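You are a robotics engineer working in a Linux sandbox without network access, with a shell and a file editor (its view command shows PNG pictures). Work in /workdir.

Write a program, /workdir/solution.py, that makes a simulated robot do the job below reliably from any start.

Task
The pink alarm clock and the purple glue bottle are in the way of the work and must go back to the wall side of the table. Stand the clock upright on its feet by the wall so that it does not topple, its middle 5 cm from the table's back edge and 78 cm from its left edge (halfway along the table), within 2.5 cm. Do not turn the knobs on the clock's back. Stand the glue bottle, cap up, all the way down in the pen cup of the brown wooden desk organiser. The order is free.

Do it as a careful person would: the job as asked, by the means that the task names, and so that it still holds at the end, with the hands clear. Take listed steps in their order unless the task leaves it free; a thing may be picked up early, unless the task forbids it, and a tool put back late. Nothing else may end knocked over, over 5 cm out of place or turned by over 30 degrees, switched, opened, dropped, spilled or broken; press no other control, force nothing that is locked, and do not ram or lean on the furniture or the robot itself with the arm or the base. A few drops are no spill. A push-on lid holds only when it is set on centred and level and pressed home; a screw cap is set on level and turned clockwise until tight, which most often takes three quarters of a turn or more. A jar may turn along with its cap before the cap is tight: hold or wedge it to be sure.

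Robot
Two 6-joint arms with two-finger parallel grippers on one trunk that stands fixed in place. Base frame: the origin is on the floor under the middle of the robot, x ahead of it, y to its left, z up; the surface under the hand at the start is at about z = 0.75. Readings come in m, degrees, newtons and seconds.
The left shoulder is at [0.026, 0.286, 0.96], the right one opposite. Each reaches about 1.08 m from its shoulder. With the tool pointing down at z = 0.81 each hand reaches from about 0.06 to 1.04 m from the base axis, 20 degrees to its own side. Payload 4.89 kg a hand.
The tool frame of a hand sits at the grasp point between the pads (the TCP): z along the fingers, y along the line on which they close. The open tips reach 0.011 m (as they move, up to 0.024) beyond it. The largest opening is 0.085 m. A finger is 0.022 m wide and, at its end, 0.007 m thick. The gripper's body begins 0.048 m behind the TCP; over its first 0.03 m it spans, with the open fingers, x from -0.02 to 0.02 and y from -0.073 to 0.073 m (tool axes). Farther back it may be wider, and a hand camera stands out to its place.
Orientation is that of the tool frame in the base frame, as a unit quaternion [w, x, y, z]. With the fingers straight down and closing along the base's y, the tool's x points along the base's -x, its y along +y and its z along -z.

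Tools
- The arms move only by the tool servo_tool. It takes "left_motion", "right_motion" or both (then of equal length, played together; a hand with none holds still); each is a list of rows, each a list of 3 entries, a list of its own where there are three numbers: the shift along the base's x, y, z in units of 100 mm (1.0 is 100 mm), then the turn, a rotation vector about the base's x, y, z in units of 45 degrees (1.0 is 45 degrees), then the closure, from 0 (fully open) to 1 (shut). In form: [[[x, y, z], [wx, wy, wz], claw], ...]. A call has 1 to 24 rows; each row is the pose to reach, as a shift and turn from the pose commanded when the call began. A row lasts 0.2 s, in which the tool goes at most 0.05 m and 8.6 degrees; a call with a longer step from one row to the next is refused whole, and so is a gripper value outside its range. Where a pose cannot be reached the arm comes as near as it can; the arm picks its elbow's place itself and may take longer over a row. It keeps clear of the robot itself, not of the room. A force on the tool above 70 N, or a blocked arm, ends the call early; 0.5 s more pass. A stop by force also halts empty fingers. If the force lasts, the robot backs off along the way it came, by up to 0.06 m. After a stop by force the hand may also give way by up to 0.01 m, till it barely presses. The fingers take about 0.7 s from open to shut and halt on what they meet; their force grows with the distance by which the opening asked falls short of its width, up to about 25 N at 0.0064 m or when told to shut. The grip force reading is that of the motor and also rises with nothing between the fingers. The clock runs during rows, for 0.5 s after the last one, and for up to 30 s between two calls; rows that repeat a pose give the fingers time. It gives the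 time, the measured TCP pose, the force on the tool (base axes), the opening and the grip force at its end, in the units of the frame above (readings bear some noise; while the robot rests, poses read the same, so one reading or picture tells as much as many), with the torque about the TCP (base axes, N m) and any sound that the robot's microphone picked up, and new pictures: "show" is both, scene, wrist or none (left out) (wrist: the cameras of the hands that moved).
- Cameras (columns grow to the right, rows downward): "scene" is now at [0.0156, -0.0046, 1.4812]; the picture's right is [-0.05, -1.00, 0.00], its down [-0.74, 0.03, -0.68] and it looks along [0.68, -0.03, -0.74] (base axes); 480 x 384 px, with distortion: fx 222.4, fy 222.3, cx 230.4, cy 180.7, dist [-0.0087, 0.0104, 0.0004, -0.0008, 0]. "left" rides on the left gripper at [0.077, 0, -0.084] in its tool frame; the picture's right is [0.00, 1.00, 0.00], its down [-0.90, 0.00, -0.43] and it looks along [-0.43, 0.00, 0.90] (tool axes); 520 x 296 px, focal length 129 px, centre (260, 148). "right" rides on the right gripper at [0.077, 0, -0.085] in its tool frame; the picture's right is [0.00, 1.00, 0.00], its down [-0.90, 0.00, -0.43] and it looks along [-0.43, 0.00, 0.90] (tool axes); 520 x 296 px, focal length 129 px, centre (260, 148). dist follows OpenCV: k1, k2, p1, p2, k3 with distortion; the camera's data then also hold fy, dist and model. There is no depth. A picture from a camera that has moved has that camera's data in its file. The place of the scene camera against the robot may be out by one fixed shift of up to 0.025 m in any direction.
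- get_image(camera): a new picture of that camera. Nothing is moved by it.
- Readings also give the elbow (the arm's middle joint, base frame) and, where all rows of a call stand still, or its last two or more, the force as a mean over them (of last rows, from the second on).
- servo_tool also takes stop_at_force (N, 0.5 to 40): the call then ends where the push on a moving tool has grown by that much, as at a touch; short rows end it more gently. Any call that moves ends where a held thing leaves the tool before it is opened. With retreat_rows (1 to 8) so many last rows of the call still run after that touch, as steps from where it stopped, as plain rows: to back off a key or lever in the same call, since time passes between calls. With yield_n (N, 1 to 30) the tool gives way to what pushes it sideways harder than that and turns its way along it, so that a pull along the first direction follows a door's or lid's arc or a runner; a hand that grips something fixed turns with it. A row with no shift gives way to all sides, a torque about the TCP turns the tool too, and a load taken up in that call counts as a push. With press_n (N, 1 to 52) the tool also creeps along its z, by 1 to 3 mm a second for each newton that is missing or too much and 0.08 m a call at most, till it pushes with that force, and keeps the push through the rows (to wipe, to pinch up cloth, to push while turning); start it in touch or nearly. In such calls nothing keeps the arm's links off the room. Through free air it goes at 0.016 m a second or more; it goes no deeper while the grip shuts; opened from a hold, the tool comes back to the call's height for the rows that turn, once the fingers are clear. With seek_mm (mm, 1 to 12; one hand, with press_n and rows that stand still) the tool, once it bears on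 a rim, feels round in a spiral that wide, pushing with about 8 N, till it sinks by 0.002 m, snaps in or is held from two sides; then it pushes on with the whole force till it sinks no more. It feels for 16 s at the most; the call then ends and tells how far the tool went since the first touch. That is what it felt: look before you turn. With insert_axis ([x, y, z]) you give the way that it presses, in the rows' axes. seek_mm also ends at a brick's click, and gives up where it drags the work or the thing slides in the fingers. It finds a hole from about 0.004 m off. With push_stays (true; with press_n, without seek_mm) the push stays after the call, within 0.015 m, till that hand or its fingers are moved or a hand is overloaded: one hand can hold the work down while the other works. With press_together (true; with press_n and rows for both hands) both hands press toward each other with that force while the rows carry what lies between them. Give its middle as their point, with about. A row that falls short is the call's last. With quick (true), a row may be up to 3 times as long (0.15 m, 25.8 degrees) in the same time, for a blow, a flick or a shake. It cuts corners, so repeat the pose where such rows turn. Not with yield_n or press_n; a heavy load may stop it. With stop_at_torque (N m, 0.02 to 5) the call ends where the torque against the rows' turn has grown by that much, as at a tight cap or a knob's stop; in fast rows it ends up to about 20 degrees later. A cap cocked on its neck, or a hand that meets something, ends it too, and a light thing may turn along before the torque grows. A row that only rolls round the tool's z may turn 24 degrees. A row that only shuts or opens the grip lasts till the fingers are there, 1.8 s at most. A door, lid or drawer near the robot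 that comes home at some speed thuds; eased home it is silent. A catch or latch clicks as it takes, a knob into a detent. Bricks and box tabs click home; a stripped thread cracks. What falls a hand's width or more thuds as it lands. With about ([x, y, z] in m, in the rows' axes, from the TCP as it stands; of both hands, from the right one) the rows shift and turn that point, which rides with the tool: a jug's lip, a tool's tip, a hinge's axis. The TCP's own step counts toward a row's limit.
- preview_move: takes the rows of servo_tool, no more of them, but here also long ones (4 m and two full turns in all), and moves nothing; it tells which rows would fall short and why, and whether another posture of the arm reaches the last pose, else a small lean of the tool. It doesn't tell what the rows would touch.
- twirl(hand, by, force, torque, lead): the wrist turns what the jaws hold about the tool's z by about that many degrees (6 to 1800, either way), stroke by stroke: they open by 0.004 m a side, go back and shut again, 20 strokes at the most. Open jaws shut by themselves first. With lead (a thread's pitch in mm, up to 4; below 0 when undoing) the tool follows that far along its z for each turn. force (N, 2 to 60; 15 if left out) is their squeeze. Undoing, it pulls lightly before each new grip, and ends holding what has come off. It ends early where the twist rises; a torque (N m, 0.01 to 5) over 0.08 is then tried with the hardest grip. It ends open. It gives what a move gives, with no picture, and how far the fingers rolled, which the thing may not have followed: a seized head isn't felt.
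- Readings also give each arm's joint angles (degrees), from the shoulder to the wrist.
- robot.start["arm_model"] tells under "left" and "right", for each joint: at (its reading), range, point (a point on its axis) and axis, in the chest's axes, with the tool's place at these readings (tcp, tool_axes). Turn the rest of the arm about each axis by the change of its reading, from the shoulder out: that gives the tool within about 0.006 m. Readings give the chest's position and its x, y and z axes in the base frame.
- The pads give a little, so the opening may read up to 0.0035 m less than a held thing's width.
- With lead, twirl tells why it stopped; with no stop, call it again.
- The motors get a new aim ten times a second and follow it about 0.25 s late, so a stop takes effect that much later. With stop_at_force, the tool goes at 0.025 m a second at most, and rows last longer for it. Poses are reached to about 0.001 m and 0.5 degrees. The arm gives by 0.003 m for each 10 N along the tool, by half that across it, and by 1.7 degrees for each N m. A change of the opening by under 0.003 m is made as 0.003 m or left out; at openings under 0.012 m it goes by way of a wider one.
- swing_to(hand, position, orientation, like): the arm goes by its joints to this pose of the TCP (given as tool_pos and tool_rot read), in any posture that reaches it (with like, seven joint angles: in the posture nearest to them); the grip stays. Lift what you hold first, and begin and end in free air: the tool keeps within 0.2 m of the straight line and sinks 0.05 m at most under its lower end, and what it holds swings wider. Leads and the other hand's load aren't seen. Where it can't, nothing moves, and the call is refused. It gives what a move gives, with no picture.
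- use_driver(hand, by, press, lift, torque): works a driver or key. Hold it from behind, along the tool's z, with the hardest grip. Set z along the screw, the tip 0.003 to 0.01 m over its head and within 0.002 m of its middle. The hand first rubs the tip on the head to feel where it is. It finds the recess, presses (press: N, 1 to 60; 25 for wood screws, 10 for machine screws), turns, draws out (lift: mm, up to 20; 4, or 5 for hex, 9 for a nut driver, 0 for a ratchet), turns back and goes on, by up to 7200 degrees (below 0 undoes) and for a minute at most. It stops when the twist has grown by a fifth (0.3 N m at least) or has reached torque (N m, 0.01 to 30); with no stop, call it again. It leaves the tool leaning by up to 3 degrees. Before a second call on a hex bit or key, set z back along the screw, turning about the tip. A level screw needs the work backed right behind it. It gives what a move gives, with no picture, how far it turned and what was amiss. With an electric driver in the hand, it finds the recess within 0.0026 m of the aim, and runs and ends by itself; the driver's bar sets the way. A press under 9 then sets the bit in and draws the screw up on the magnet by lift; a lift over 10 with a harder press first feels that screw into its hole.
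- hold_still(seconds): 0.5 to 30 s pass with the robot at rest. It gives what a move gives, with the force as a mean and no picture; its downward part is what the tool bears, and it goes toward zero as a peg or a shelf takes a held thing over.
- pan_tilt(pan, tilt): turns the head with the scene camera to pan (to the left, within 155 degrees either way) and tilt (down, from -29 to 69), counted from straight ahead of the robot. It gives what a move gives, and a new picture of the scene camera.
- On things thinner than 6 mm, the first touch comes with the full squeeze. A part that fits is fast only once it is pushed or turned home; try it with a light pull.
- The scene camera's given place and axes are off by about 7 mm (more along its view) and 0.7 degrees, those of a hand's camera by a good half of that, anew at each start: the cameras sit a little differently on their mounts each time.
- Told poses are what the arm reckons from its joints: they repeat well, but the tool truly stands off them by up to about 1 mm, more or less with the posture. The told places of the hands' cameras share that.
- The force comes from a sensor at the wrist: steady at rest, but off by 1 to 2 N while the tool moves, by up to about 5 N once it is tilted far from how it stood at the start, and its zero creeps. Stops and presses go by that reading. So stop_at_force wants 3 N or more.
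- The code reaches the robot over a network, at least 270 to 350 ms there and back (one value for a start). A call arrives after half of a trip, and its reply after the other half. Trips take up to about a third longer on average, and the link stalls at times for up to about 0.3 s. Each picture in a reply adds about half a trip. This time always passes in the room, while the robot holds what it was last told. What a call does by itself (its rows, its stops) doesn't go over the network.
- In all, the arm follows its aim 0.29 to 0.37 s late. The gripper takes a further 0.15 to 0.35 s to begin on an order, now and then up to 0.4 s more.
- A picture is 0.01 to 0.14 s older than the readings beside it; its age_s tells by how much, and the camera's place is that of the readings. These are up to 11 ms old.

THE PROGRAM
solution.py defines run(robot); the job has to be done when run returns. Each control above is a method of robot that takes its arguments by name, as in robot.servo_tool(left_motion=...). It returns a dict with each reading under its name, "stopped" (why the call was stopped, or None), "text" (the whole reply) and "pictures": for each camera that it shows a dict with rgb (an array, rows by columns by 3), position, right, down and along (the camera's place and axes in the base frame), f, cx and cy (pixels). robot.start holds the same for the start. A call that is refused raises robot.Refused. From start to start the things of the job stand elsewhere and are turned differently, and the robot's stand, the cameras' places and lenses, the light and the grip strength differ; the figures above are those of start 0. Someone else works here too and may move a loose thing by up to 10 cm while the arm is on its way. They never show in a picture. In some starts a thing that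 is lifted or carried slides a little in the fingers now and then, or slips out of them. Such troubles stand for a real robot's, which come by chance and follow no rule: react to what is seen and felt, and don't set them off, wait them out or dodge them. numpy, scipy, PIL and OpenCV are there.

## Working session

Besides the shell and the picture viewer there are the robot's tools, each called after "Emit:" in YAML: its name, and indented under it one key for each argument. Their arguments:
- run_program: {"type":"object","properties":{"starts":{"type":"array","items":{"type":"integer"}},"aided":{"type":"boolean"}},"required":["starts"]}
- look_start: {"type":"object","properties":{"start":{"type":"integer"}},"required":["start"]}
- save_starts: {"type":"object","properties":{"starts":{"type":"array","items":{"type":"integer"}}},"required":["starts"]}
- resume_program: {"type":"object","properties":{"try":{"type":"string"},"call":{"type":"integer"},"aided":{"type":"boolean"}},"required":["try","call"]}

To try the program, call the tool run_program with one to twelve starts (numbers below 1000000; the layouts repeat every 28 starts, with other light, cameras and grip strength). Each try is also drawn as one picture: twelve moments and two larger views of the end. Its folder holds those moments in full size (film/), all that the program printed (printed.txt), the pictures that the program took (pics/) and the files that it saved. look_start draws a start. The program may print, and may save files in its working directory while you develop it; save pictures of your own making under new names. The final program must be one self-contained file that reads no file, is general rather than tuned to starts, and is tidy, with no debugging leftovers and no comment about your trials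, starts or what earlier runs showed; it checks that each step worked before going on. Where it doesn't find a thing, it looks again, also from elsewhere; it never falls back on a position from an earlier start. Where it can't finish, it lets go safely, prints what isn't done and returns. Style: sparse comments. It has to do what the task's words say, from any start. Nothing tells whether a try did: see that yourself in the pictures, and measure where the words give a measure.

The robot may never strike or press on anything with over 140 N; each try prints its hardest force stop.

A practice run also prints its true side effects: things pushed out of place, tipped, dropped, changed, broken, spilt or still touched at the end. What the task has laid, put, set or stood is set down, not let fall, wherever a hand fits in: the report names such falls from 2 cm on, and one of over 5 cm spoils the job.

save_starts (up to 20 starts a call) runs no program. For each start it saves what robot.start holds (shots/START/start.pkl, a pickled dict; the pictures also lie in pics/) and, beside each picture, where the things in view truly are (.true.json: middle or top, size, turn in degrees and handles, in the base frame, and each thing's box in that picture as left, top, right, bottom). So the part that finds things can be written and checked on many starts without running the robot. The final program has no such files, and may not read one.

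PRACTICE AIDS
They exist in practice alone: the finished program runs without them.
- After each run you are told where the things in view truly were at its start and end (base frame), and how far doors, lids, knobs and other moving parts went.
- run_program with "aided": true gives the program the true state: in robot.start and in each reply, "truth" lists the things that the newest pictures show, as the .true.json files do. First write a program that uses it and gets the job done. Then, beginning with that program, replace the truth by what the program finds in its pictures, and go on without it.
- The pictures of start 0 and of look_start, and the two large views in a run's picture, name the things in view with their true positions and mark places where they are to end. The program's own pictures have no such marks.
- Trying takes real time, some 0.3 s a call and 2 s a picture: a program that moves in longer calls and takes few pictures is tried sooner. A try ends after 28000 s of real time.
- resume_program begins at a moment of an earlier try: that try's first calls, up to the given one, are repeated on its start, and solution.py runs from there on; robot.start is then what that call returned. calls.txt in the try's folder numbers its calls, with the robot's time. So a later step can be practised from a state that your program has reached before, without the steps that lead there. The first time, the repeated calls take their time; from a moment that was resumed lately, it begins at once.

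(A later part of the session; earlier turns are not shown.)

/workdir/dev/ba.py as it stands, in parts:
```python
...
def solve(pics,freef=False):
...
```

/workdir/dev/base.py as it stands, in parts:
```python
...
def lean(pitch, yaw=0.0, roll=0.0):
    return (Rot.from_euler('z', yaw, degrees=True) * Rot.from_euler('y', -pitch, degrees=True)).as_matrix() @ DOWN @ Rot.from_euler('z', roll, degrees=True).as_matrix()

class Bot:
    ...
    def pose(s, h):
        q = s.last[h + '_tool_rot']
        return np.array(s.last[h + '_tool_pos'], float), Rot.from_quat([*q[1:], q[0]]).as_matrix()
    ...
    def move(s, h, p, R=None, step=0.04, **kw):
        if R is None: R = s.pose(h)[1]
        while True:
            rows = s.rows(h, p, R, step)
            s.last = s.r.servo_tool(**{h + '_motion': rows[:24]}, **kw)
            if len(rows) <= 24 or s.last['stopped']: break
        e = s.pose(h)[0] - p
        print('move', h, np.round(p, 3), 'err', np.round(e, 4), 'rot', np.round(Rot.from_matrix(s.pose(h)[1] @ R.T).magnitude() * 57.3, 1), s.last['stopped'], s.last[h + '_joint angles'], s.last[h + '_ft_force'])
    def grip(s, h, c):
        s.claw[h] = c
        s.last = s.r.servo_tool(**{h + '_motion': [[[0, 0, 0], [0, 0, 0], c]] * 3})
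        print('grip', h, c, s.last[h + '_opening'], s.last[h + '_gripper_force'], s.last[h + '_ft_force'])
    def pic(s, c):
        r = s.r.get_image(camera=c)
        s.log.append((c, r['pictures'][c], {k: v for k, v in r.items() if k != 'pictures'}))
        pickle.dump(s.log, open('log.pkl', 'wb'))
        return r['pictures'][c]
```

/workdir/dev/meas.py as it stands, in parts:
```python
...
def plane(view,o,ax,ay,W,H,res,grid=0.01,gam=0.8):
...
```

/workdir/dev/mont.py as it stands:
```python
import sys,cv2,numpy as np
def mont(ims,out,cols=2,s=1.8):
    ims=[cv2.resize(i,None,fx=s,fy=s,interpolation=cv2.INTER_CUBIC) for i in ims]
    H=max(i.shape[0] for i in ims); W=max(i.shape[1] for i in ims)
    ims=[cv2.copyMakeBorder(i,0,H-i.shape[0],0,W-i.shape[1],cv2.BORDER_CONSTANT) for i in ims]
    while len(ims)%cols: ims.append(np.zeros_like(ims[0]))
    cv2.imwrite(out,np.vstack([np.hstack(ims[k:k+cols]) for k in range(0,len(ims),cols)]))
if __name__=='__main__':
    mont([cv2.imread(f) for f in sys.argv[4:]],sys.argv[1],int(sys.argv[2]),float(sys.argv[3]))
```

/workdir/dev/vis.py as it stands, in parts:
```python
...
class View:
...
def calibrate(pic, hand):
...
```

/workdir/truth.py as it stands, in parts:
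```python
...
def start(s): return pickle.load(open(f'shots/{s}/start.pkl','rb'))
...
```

View /tmp/a.png

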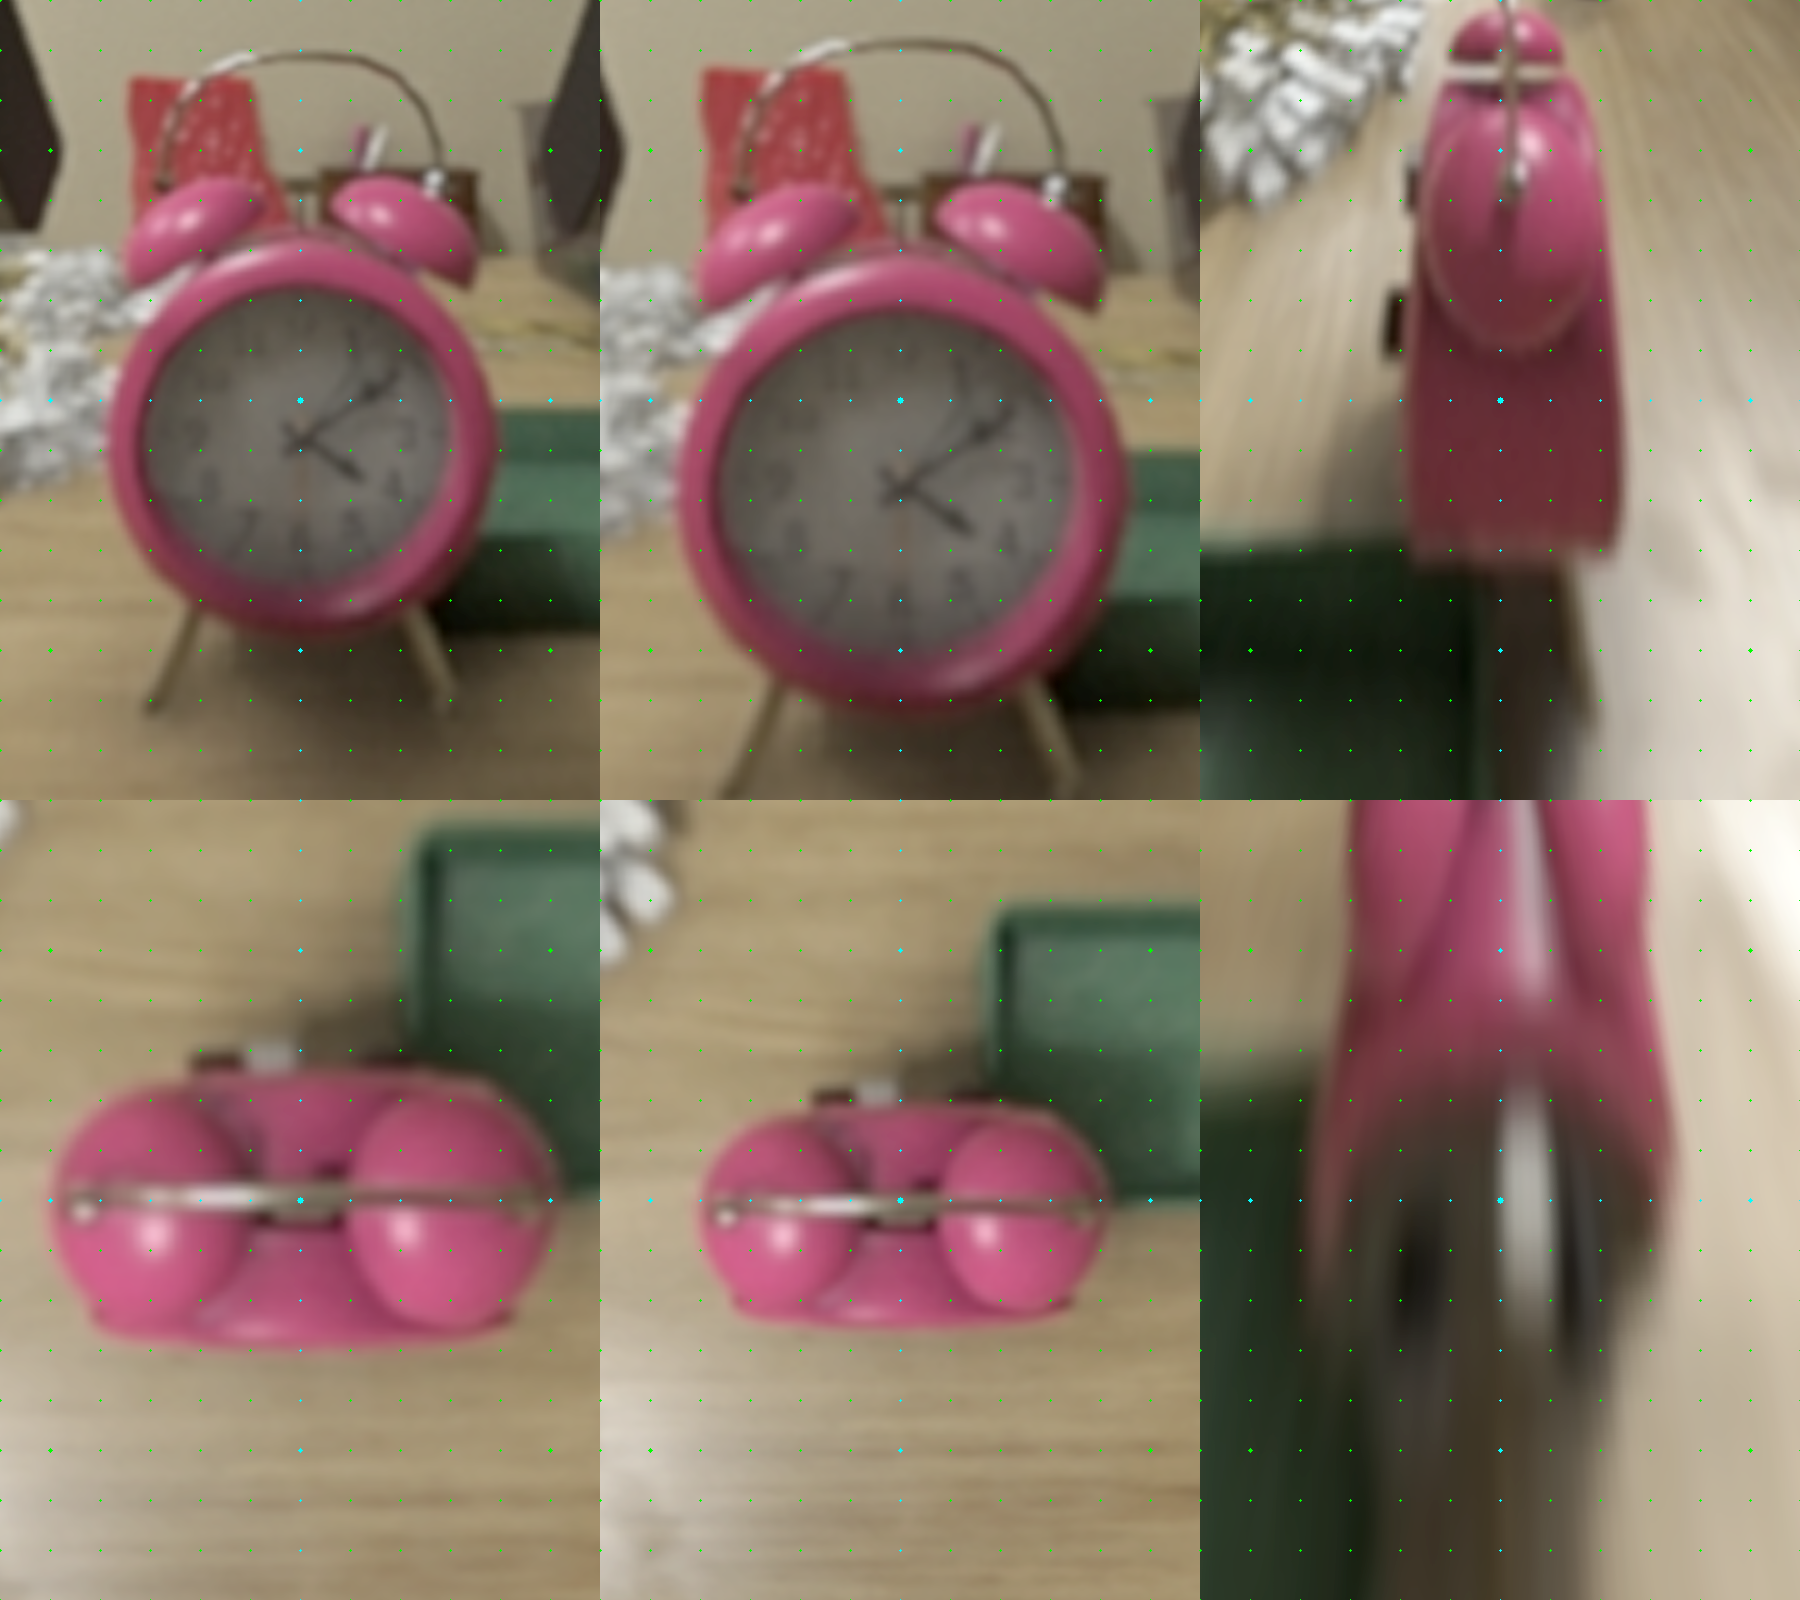

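View /tmp/b.png

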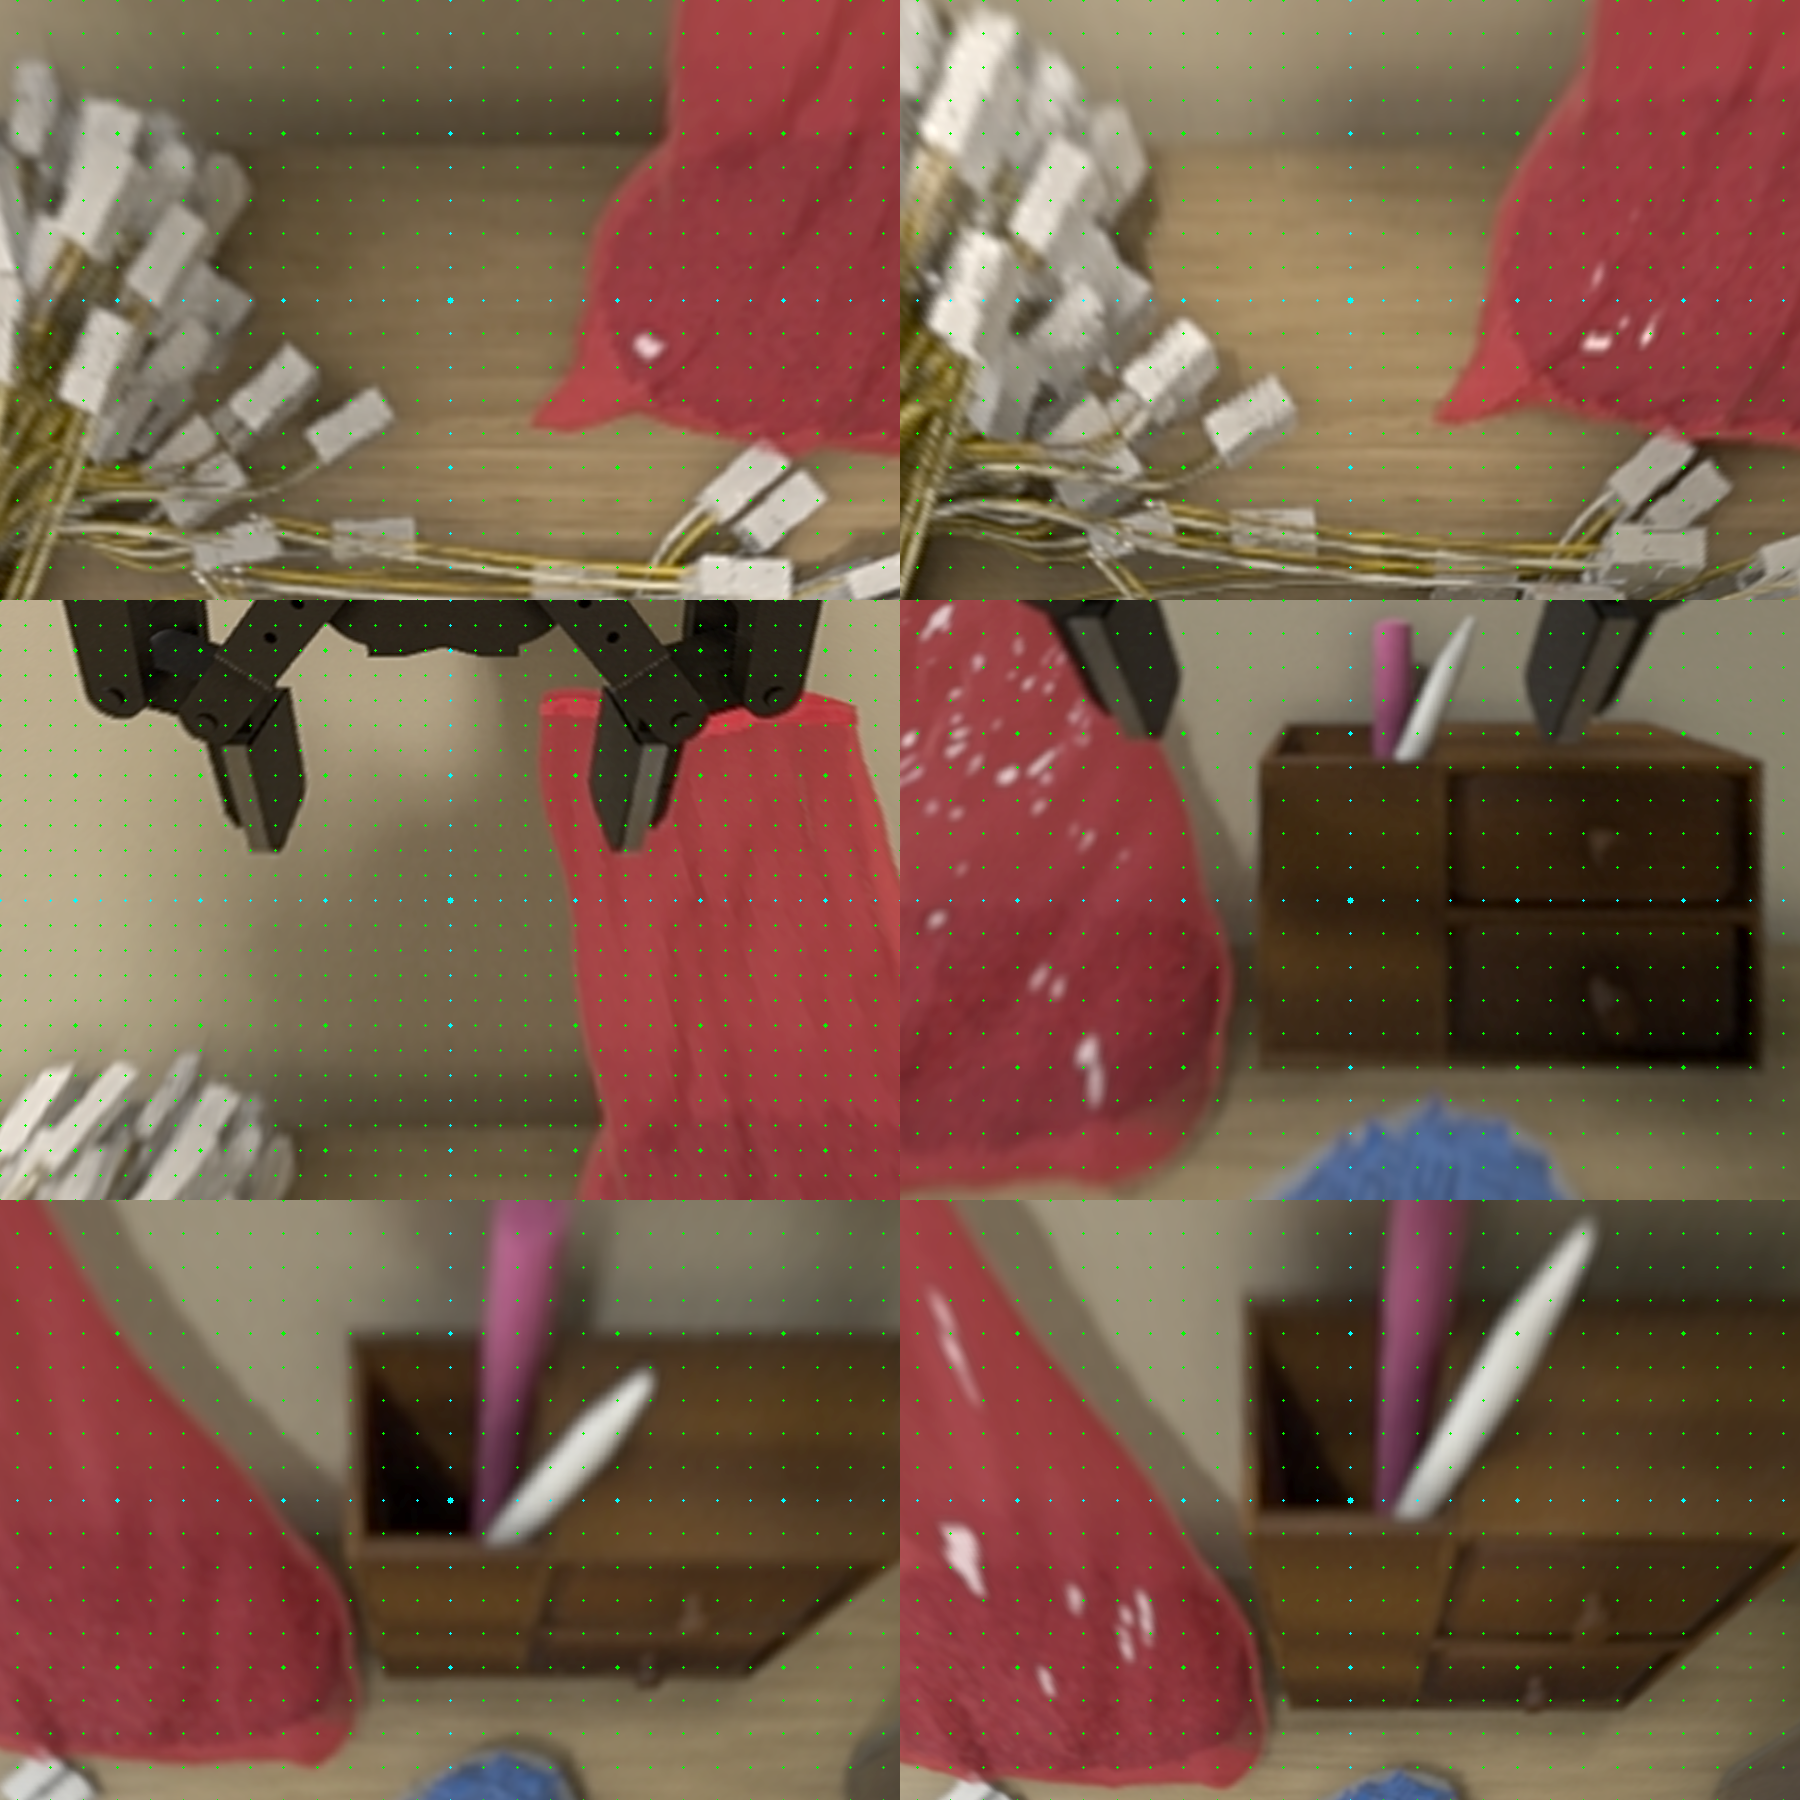

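```bash
cd /workdir; cat > dev/m2.py <<'E'
import sys; sys.path[:0]=['dev','.']
from meas import *
L=pickle.load(open('runs/004_start4/log.pkl','rb'))
L5=pickle.load(open('runs/005_start4/log.pkl','rb'))
F={h:calibrate([l[1] for l in L5 if l[0]==h][10],h)[0] for h in('left','right')}
V=[View(l[1],F.get(l[0])) for l in L]
mont([plane(V[16],[.392,.139,.82],[0,-1,0],[0,0,-1],400,850,.0002),plane(V[15],[.392,.139,.82],[0,-1,0],[0,0,-1],400,850,.0002),plane(V[13],[.966,-.134,.82],[0,-1,0],[0,0,-1],400,850,.0002)],'/tmp/a.png',3,1)
E
python3 dev/m2.py
cat > dev/kin.py <<'E'
import numpy as np
from scipy.spatial.transform import Rotation as Rot
class Kin:
    def __init__(self, start, hand):
        m = start['arm_model'][hand]
        self.at = np.array(m['at']); self.range = np.array(m['range'])
        C = np.array(start['chest axes']).T; o = np.array(start['chest position'])
        self.point = np.array(m['point']) @ C.T + o; self.axis = np.array(m['axis']) @ C.T
        self.tcp = C @ m['tcp'] + o; self.axes = C @ np.array(m['tool_axes']).T
    def fk(self, q):
        turns = Rot.from_rotvec(self.axis * np.radians(q - self.at)[:, None]).as_matrix()
        R, t, pts, axs = np.eye(3), np.zeros(3), [], []
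        for k in range(7):
            pts.append(R @ self.point[k] + t); axs.append(R @ self.axis[k])
            t = t + R @ (self.point[k] - turns[k] @ self.point[k]); R = R @ turns[k]
        return R @ self.tcp + t, R @ self.axes, np.array(pts), np.array(axs)
    def ik(self, p, R, q):
        q = np.array(q, float)
        for _ in range(60):
            p0, R0, pts, axs = self.fk(q)
            e = np.r_[p - p0, 0.3 * Rot.from_matrix(R @ R0.T).as_rotvec()]
            if np.linalg.norm(e) < 3e-4: break
            J = np.c_[np.cross(axs, p0 - pts), 0.3 * axs].T
            d = np.degrees(J.T @ np.linalg.solve(J @ J.T + 1e-4 * np.eye(6), e))
            q = np.clip(q + d * min(1, 15 / np.abs(d).max()), self.range[:, 0], self.range[:, 1])
        return q, np.linalg.norm(e)
E
python3 - <<'E'
import sys; sys.path[:0]=['dev','.']
from kin import *; from base import lean; from truth import start
d=start(4)
np.set_printoptions(precision=2,suppress=True,linewidth=200)
for h,name,p in [('right','cup',(1.016,-.284,.88)),('right','cup',(1.016,-.134,.99)),('right','cup',(.966,-.084,.99)),('right','goal',(1.005,.13,.82)),('right','goal',(.955,.18,.92)),('left','goal',(1.005,-.03,.82)),('left','goal',(.955,-.08,.92)),('right','clock',(.46,-.04,.82)),('left','clock',(.46,-.29,.82)),('left','clock',(.46,-.09,.82)),('right','bottle',(.27,.28,.87)),('right','bottle',(.27,-.06,.87)),('right','bottle',(.27,.08,.87))]:
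    K=Kin(d,h)
    for pitch in (20,35,50):
        yaw=0 if name!='bottle' else np.degrees(np.arctan2(p[1]+.42,p[0]-.06))-10
        q,e=K.ik(np.array(p),lean(pitch,yaw),K.at); pts=K.fk(q)[2]
        print(h,name,p,pitch,round(yaw),q.round(),round(e,3),pts[3],pts[4],pts[5])
E
```

```text
right cup (1.016, -0.284, 0.88) 20 0 [  0.  67.   0.  31. 118.  90.   0.] 0.0 [ 0.45 -0.41  1.13] [ 0.84 -0.41  1.07] [ 0.84 -0.28  1.07]
right cup (1.016, -0.284, 0.88) 35 0 [  0.  61.   0.  51. 147.  90.   0.] 0.0 [ 0.43 -0.41  1.17] [ 0.8  -0.41  1.02] [ 0.8  -0.28  1.02]
right cup (1.016, -0.284, 0.88) 50 0 [  0.  61.   0.  60. 172.  90.   0.] 0.0 [ 0.43 -0.41  1.16] [ 0.77 -0.41  0.96] [ 0.77 -0.28  0.96]
right cup (1.016, -0.134, 0.99) 20 0 [10. 84.  0.  2. 83. 93.  9.] 0.186 [ 0.47 -0.34  1.01] [ 0.86 -0.28  1.04] [ 0.84 -0.15  1.04]
right cup (1.016, -0.134, 0.99) 35 0 [ 10.  64.   0.  28. 127.  96.   9.] 0.0 [ 0.43 -0.34  1.15] [ 0.82 -0.27  1.13] [ 0.8  -0.15  1.13]
right cup (1.016, -0.134, 0.99) 50 0 [ 11.  60.   0.  45. 155.  98.   7.] 0.0 [ 0.42 -0.34  1.17] [ 0.79 -0.27  1.07] [ 0.77 -0.15  1.07]
right cup (0.966, -0.084, 0.99) 20 0 [14. 72.  0.  5. 96. 95. 13.] 0.0 [ 0.45 -0.32  1.09] [ 0.82 -0.23  1.18] [ 0.79 -0.11  1.18]
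right cup (0.966, -0.084, 0.99) 35 0 [ 14.  57.   0.  42. 133.  98.  12.] 0.0 [ 0.4  -0.32  1.19] [ 0.78 -0.23  1.13] [ 0.75 -0.1   1.13]
right cup (0.966, -0.084, 0.99) 50 0 [ 15.  55.   0.  54. 159. 102.  10.] 0.0 [ 0.39 -0.32  1.2 ] [ 0.75 -0.22  1.07] [ 0.72 -0.1   1.07]
right goal (1.005, 0.13, 0.82) 20 0 [ 25. 102.   0.   2.  72.  98.  23.] 0.526 [ 0.43 -0.24  0.87] [ 0.78 -0.08  0.77] [0.72 0.04 0.77]
right goal (1.005, 0.13, 0.82) 35 0 [ 26. 101.   0.   2. 106. 104.  22.] 0.377 [ 0.43 -0.23  0.88] [ 0.77 -0.06  0.8 ] [0.72 0.05 0.8 ]
right goal (1.005, 0.13, 0.82) 50 0 [ 28. 101.   0.   2. 131. 110.  19.] 0.065 [ 0.43 -0.22  0.88] [ 0.77 -0.04  0.79] [0.71 0.07 0.79]
right goal (0.955, 0.18, 0.92) 20 0 [29. 97.  0.  2. 58. 99. 27.] 0.568 [ 0.43 -0.21  0.9 ] [ 0.77 -0.03  0.84] [0.7  0.08 0.84]
right goal (0.955, 0.18, 0.92) 35 0 [ 30.  92.   0.   2. 100. 107.  25.] 0.376 [ 0.42 -0.2   0.95] [ 0.76 -0.    0.92] [0.7  0.11 0.92]
right goal (0.955, 0.18, 0.92) 50 0 [ 32.  97.   0.   2. 121. 113.  22.] 0.191 [ 0.41 -0.19  0.91] [0.74 0.01 0.84] [0.68 0.12 0.84]
left goal (1.005, -0.03, 0.82) 20 0 [19. 98.  0.  2. 88. 96. 18.] 0.3 [0.45 0.27 0.9 ] [0.82 0.14 0.83] [0.77 0.02 0.83]
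left goal (1.005, -0.03, 0.82) 35 0 [ 21.  96.   0.   2. 116. 102.  17.] 0.027 [0.45 0.26 0.91] [0.82 0.13 0.86] [0.77 0.01 0.86]
left goal (1.005, -0.03, 0.82) 50 0 [ 22.  86.   0.  17. 151. 107.  14.] 0.0 [0.45 0.26 0.99] [0.8  0.11 0.9 ] [ 0.76 -0.01  0.9 ]
left goal (0.955, -0.08, 0.92) 20 0 [23. 91.  0.  2. 82. 98. 22.] 0.305 [0.45 0.24 0.96] [0.81 0.09 0.94] [ 0.76 -0.03  0.94]
left goal (0.955, -0.08, 0.92) 35 0 [ 25.  83.   0.   2. 115. 104.  21.] 0.038 [0.44 0.24 1.01] [0.79 0.07 1.04] [ 0.74 -0.04  1.04]
left goal (0.955, -0.08, 0.92) 50 0 [ 26.  73.   0.  29. 149. 110.  18.] 0.0 [0.42 0.23 1.09] [0.76 0.06 1.  ] [ 0.71 -0.05  1.  ]
right clock (0.46, -0.04, 0.82) 20 0 [ 34.  24.   0. 124. 164. 101.  33.] 0.0 [ 0.2  -0.32  1.35] [ 0.37 -0.2   1.02] [ 0.3  -0.09  1.02]
right clock (0.46, -0.04, 0.82) 35 0 [ 39.  29.   0. 129. 186. 111.  33.] 0.0 [ 0.22 -0.29  1.33] [ 0.33 -0.19  0.97] [ 0.25 -0.09  0.97]
right clock (0.46, -0.04, 0.82) 50 0 [ 43.  38.   0. 130. 210. 121.  31.] 0.0 [ 0.25 -0.24  1.29] [ 0.31 -0.18  0.91] [ 0.22 -0.09  0.91]
left clock (0.46, -0.29, 0.82) 20 0 [ 56.  51.   0.  70. 132. 106.  54.] 0.0 [0.24 0.14 1.23] [ 0.43 -0.14  1.03] [ 0.32 -0.21  1.03]
left clock (0.46, -0.29, 0.82) 35 0 [ 60.  52.   0.  75. 146. 120.  54.] 0.0 [0.22 0.13 1.22] [ 0.38 -0.14  0.98] [ 0.27 -0.21  0.98]
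left clock (0.46, -0.29, 0.82) 50 0 [ 63.  57.   0.  76. 162. 133.  51.] 0.0 [0.22 0.1  1.19] [ 0.35 -0.15  0.93] [ 0.23 -0.21  0.93]
left clock (0.46, -0.09, 0.82) 20 0 [ 45.  33.   0. 106. 153. 104.  43.] 0.0 [0.22 0.25 1.32] [0.4  0.07 1.02] [ 0.31 -0.02  1.02]
left clock (0.46, -0.09, 0.82) 35 0 [ 49.  36.   0. 111. 171. 116.  44.] 0.0 [0.22 0.23 1.3 ] [0.36 0.06 0.98] [ 0.26 -0.02  0.98]
left clock (0.46, -0.09, 0.82) 50 0 [ 53.  43.   0. 112. 190. 128.  41.] 0.0 [0.23 0.18 1.27] [0.33 0.05 0.92] [ 0.23 -0.02  0.92]
right bottle (0.27, 0.28, 0.87) 20 63 [ 63.  34.   0.  95. 149.  90.  -1.] 0.0 [ 0.16 -0.21  1.31] [0.3  0.06 1.06] [0.19 0.12 1.06]
right bottle (0.27, 0.28, 0.87) 35 63 [ 63.  35.   0. 105. 174.  90.  -1.] 0.0 [ 0.17 -0.2   1.31] [0.28 0.02 1.01] [0.17 0.08 1.01]
right bottle (0.27, 0.28, 0.87) 50 63 [ 63.  40.   0. 110. 200.  89.  -1.] 0.0 [ 0.18 -0.18  1.29] [ 0.27 -0.    0.95] [0.16 0.06 0.95]
right bottle (0.27, -0.06, 0.87) 20 50 [ 39.  -1.   0. 147. 165.  86. -10.] 0.0 [ 0.05 -0.42  1.38] [ 0.22 -0.28  1.06] [ 0.14 -0.18  1.06]
right bottle (0.27, -0.06, 0.87) 35 50 [ 36.   5.   0. 156. 196.  82. -11.] 0.0 [ 0.09 -0.39  1.38] [ 0.19 -0.32  1.01] [ 0.11 -0.21  1.01]
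right bottle (0.27, -0.06, 0.87) 50 50 [ 33.  28.   0. 162. 239.  77. -11.] 0.0 [ 0.22 -0.31  1.34] [ 0.16 -0.34  0.95] [ 0.09 -0.24  0.95]
right bottle (0.27, 0.08, 0.87) 20 57 [ 52.  14.   0. 128. 162.  88.  -5.] 0.0 [ 0.12 -0.33  1.37] [ 0.27 -0.14  1.06] [ 0.17 -0.06  1.06]
right bottle (0.27, 0.08, 0.87) 35 57 [ 51.  18.   0. 136. 189.  87.  -5.] 0.0 [ 0.14 -0.31  1.36] [ 0.24 -0.18  1.01] [ 0.14 -0.1   1.01]
right bottle (0.27, 0.08, 0.87) 50 57 [ 51.  28.   0. 141. 219.  85.  -4.] 0.0 [ 0.18 -0.26  1.33] [ 0.23 -0.21  0.95] [ 0.13 -0.13  0.95]
```

View /tmp/a.png

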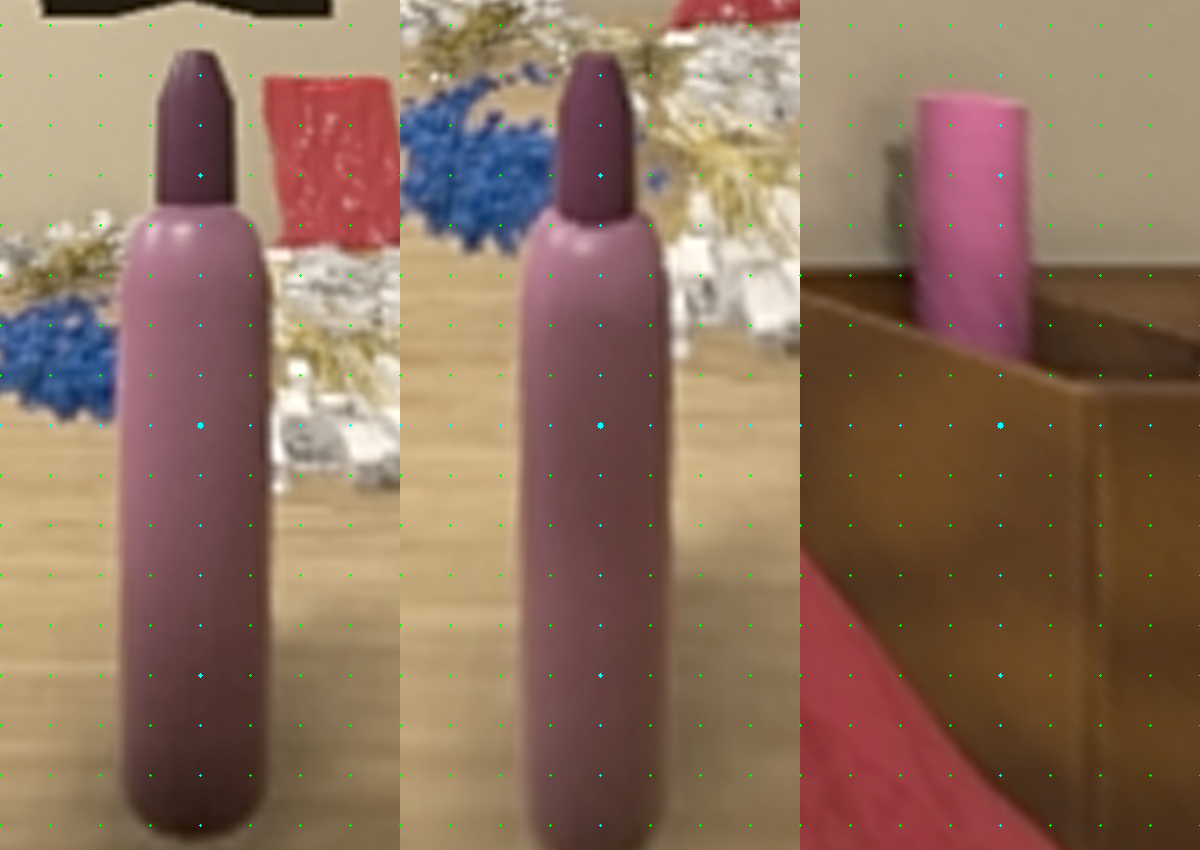

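```bash
cd /workdir; python3 - <<'E'
import sys; sys.path[:0]=['dev','.']
from kin import *; from base import lean; from truth import start
d=start(4)
np.set_printoptions(precision=2,suppress=True,linewidth=200)
K={h:Kin(d,h) for h in('left','right')}
def el(h,p,R):
    q,e=K[h].ik(np.array(p),R,K[h].at); return round(q[3]) if e<1e-3 else -1
for tx in (.599,.649):
  for ty in (-.13,-.08,-.03,.02,.07,.12,.17):
    s=f'{tx} {ty:5}: '
    for h in('left','right'):
        s+=h+' '+' '.join(str([el(h,(tx+.344,ty+.008,z),lean(p,yaw*(1 if h=='right' else -1))) for p,yaw in((45,0),(50,0),(50,10),(55,0))]) for z in (.816,.89))+' '
    s+=' cup '+str([el('right',(tx+.367,ty-.25,z),lean(p,0)) for z in (.87,.99) for p in (35,45,55)])
    print(s)
E
```

```text
0.599 -0.13: left [15, 19, 28, 20] [15, 21, 30, 23] right [65, 66, 68, 67] [65, 67, 69, 68]  cup [68, 74, 77, 63, 71, 76]
0.599 -0.08: left [34, 36, 41, 37] [34, 37, 42, 39] right [59, 61, 63, 61] [59, 61, 64, 63]  cup [67, 73, 76, 62, 70, 75]
0.599 -0.03: left [45, 47, 51, 47] [45, 48, 52, 49] right [52, 54, 57, 55] [53, 55, 58, 56]  cup [65, 71, 74, 60, 68, 73]
0.599  0.02: left [53, 55, 58, 56] [54, 56, 59, 57] right [44, 45, 50, 46] [44, 46, 51, 48]  cup [62, 68, 71, 57, 65, 70]
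0.599  0.07: left [60, 61, 64, 62] [60, 62, 65, 64] right [32, 34, 40, 35] [32, 35, 41, 37]  cup [59, 65, 68, 53, 61, 67]
0.599  0.12: left [65, 67, 69, 68] [66, 68, 70, 69] right [10, 15, 26, 17] [10, 17, 27, 20]  cup [54, 60, 63, 48, 57, 62]
0.599  0.17: left [70, 71, 73, 72] [70, 72, 74, 73] right [-1, -1, -1, -1] [-1, -1, -1, -1]  cup [48, 54, 58, 41, 51, 56]
0.649 -0.13: left [-1, -1, -1, -1] [-1, -1, -1, -1] right [51, 53, 55, 54] [51, 54, 56, 55]  cup [54, 61, 65, 49, 58, 64]
0.649 -0.08: left [-1, -1, 18, -1] [-1, -1, 20, 12] right [45, 46, 50, 47] [45, 47, 51, 49]  cup [53, 60, 64, 47, 56, 62]
0.649 -0.03: left [25, 28, 34, 29] [25, 29, 35, 31] right [36, 38, 42, 39] [36, 39, 43, 41]  cup [51, 58, 61, 45, 54, 60]
0.649  0.02: left [37, 39, 43, 40] [37, 40, 44, 42] right [22, 26, 32, 27] [23, 27, 33, 29]  cup [47, 55, 58, 41, 51, 57]
0.649  0.07: left [46, 47, 50, 48] [46, 48, 51, 50] right [-1, -1, 14, -1] [-1, -1, 17, 4]  cup [43, 50, 54, 35, 47, 53]
0.649  0.12: left [52, 54, 56, 55] [52, 55, 57, 56] right [-1, -1, -1, -1] [-1, -1, -1, -1]  cup [36, 45, 49, 28, 41, 48]
0.649  0.17: left [57, 59, 60, 60] [57, 59, 61, 61] right [-1, -1, -1, -1] [-1, -1, -1, -1]  cup [27, 38, 42, 14, 33, 41]
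```

```bash
cd /workdir; sed -i "s/print('move'/note('move'/; s/print('grip'/note('grip'/" dev/base.py; cat >> dev/base.py <<'E'

def note(*a):
    with open('notes.txt', 'a') as f: print(*a, file=f)
E
cat dev/base.py > solution.py; cat >> solution.py <<'E'

def run(robot):
    b = Bot(robot)
    T = {t['name']: t for t in robot.start['truth']}
    def look(c):
        b.pic(c)
        for t in b.log[-1][2]['truth']:
            if t['name'] in ('alarm clock', 'glue bottle', 'organiser pen cup'):
                T[t['name']] = t; note('   ', t['name'], t.get('centre', t.get('top')), t.get('yaw'), t.get('tilt'))
    tx, ty, _ = T['work table']['centre']
    b.move('left', [0.55, 0.5, 1.1], lean(20))
    h = 'right'
    for k in range(3):
        p = np.array(T['glue bottle']['centre']); p[2] = 0.866
        yaw = np.degrees(np.arctan2(p[1] + .42, p[0] - .06)) - 25
        R = lean(45, yaw)
        if k == 0: b.move(h, p - 0.07 * R[:, 2] + [0, 0, 0.1], R)
        b.move(h, p - 0.07 * R[:, 2], R); look(h)
    b.move(h, p - 0.008 * R[:, 2], R, 0.015); look(h)
    b.grip(h, 1.0); look(h)
    b.move(h, p - 0.008 * R[:, 2] + [0, 0, 0.17], R, 0.03); look(h)
    c = np.array(T['organiser pen cup']['top']) + [0, 0.005, 0]
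    R = lean(45); c = c - 0.008 * R[:, 2]
    b.move(h, [c[0] - 0.06, c[1], 1.04], R); look(h)
    b.move(h, [c[0], c[1], 1.02], R, 0.02); look(h)
    for z in (0.97, 0.94, 0.91, 0.89, 0.875, 0.862):
        b.move(h, c + [0, 0, z], R, 0.01, stop_at_force=5); look(h)
        if b.last['stopped']: break
    b.grip(h, 0.5); look(h)
    p = b.pose(h)[0]
    b.move(h, p - 0.07 * R[:, 2], R, 0.015); look(h)
    b.move(h, [0.6, -0.4, 1.1], lean(30)); b.grip(h, 0)
    h = 'left' if ty > 0 else 'right'
    R = lean(50)
    for k in range(3):
        p = np.array(T['alarm clock']['centre']) + [-0.009, 0, -0.007]
        if k == 0: b.move(h, p - 0.07 * R[:, 2] + [0, 0, 0.12], R)
        b.move(h, p - 0.06 * R[:, 2], R); look(h)
    b.move(h, p, R, 0.01); look(h)
    b.grip(h, 1.0); look(h)
    b.move(h, p + [0, 0, 0.12], R, 0.03); look(h)
    g = np.array([tx + 0.3985 - 0.05 + 0.006 - 0.009, ty + 0.008, p[2]])
    b.move(h, g + [-0.05, 0, 0.12], R); look(h)
    b.move(h, g + [-0.0, 0, 0.10], R, 0.01, stop_at_force=5); look(h)
    for z in (0.06, 0.03, 0.01, -0.006):
        b.move(h, g + [0, 0, z], R, 0.01, stop_at_force=4); look(h)
        if b.last['stopped']: break
    b.grip(h, 0); look(h)
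    b.move(h, b.pose(h)[0] - 0.07 * R[:, 2], R, 0.01); look(h)
    b.move(h, [0.6, 0.3 if h == 'left' else -0.3, 1.1], lean(30))
E
sed -i 's/c + \[0, 0, z\], R, 0.01/[c[0], c[1], z + 0.005], R, 0.01/' solution.py
```

```text
(no output)
```

Emit:
run_program:
  starts: [4]
  aided: true

```text
start 4: the program ran to its end; ended at 97 s after 66 calls; force stops 0; side effects: none; picture: runs/006_start4/film.png
truly, at the start (base frame, m): alarm clock middle [0.46, -0.091, 0.821], turned -90.0 degrees; work table middle [0.599, 0.12, 0.375], turned -90.0 degrees; glue bottle middle [0.392, 0.139, 0.818], turned -168.0 degrees; organiser pen cup top [0.966, -0.134, 0.754], turned -90.0 degrees; checker test key middle [0.588, -0.335, 0.794], slid to -0.0 (shut 0.0, open 0.003); checker power switch middle [0.588, -0.297, 0.791], turned to -12.0 degrees (shut -12.0, open 12.0); clip checker middle [0.615, -0.335, 0.778], turned -90.0 degrees; retainer clip middle [0.628, 0.193, 0.776], turned 36.0 degrees; flexible wire lead middle [0.678, -0.312, 0.754], turned -178.0 degrees; flexible wire lead middle [0.691, -0.318, 0.754], turned 179.0 degrees; flexible wire lead middle [0.704, -0.324, 0.754], turned 177.0 degrees; flexible wire lead middle [0.717, -0.33, 0.754], turned 175.0 degrees; retainer clip middle [0.594, 0.203, 0.767], turned -91.0 degrees; flexible wire lead middle [0.73, -0.312, 0.754], turned 173.0 degrees; smoky storage box middle [0.835, -0.415, 0.825], turned -90.0 degrees; insulating tape roll middle [0.8, -0.34, 0.763], turned -90.0 degrees
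truly, at the end (base frame, m): alarm clock middle [0.954, 0.128, 0.821], turned -90.0 degrees; work table middle [0.599, 0.12, 0.375], turned -90.0 degrees; glue bottle middle [0.967, -0.126, 0.822], turned 158.0 degrees; organiser pen cup top [0.969, -0.135, 0.754], turned -91.0 degrees; checker test key middle [0.588, -0.335, 0.794], slid to -0.0 (shut 0.0, open 0.003); checker power switch middle [0.588, -0.297, 0.791], turned to -12.0 degrees (shut -12.0, open 12.0); clip checker middle [0.615, -0.335, 0.778], turned -90.0 degrees; rework tray middle [0.503, -0.377, 0.763], turned -90.0 degrees; flexible wire lead middle [0.678, -0.312, 0.754], turned -178.0 degrees; flexible wire lead middle [0.691, -0.318, 0.754], turned 179.0 degrees; flexible wire lead middle [0.704, -0.324, 0.754], turned 177.0 degrees; flexible wire lead middle [0.717, -0.33, 0.754], turned 175.0 degrees; parts scale middle [0.575, -0.559, 0.759], turned -90.0 degrees; smoky storage box middle [0.835, -0.415, 0.825], turned -90.0 degrees; stiff wire lead middle [0.74, 0.382, 0.769], turned -173.0 degrees; flexible wire lead middle [0.73, -0.312, 0.754], turned 173.0 degrees
truly, parts that move: checker test key slides from 0 (shut) to 3 (open) mm: -0 at the start, -0 to -0 on the way, -0 at the end; checker power switch turns from -12 (shut) to 12 (open) degrees: -12 at the start, -12 to -12 on the way, -12 at the end; clock alarm knob turns from 0 (shut) to 360 (open) degrees: -0 at the start, -0 to -0 on the way, -0 at the end; clock time knob turns from 0 (shut) to 360 (open) degrees: -0 at the start, -0 to -0 on the way, -0 at the end; organiser upper drawer slides from 0 (shut) to 42 (open) mm: 0 at the start, 0 to 0.1 on the way, 0.1 at the end; organiser lower drawer slides from 0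 (shut) to 42 (open) mm: 0 at the start, 0 to 0 on the way, 0 at the end
```

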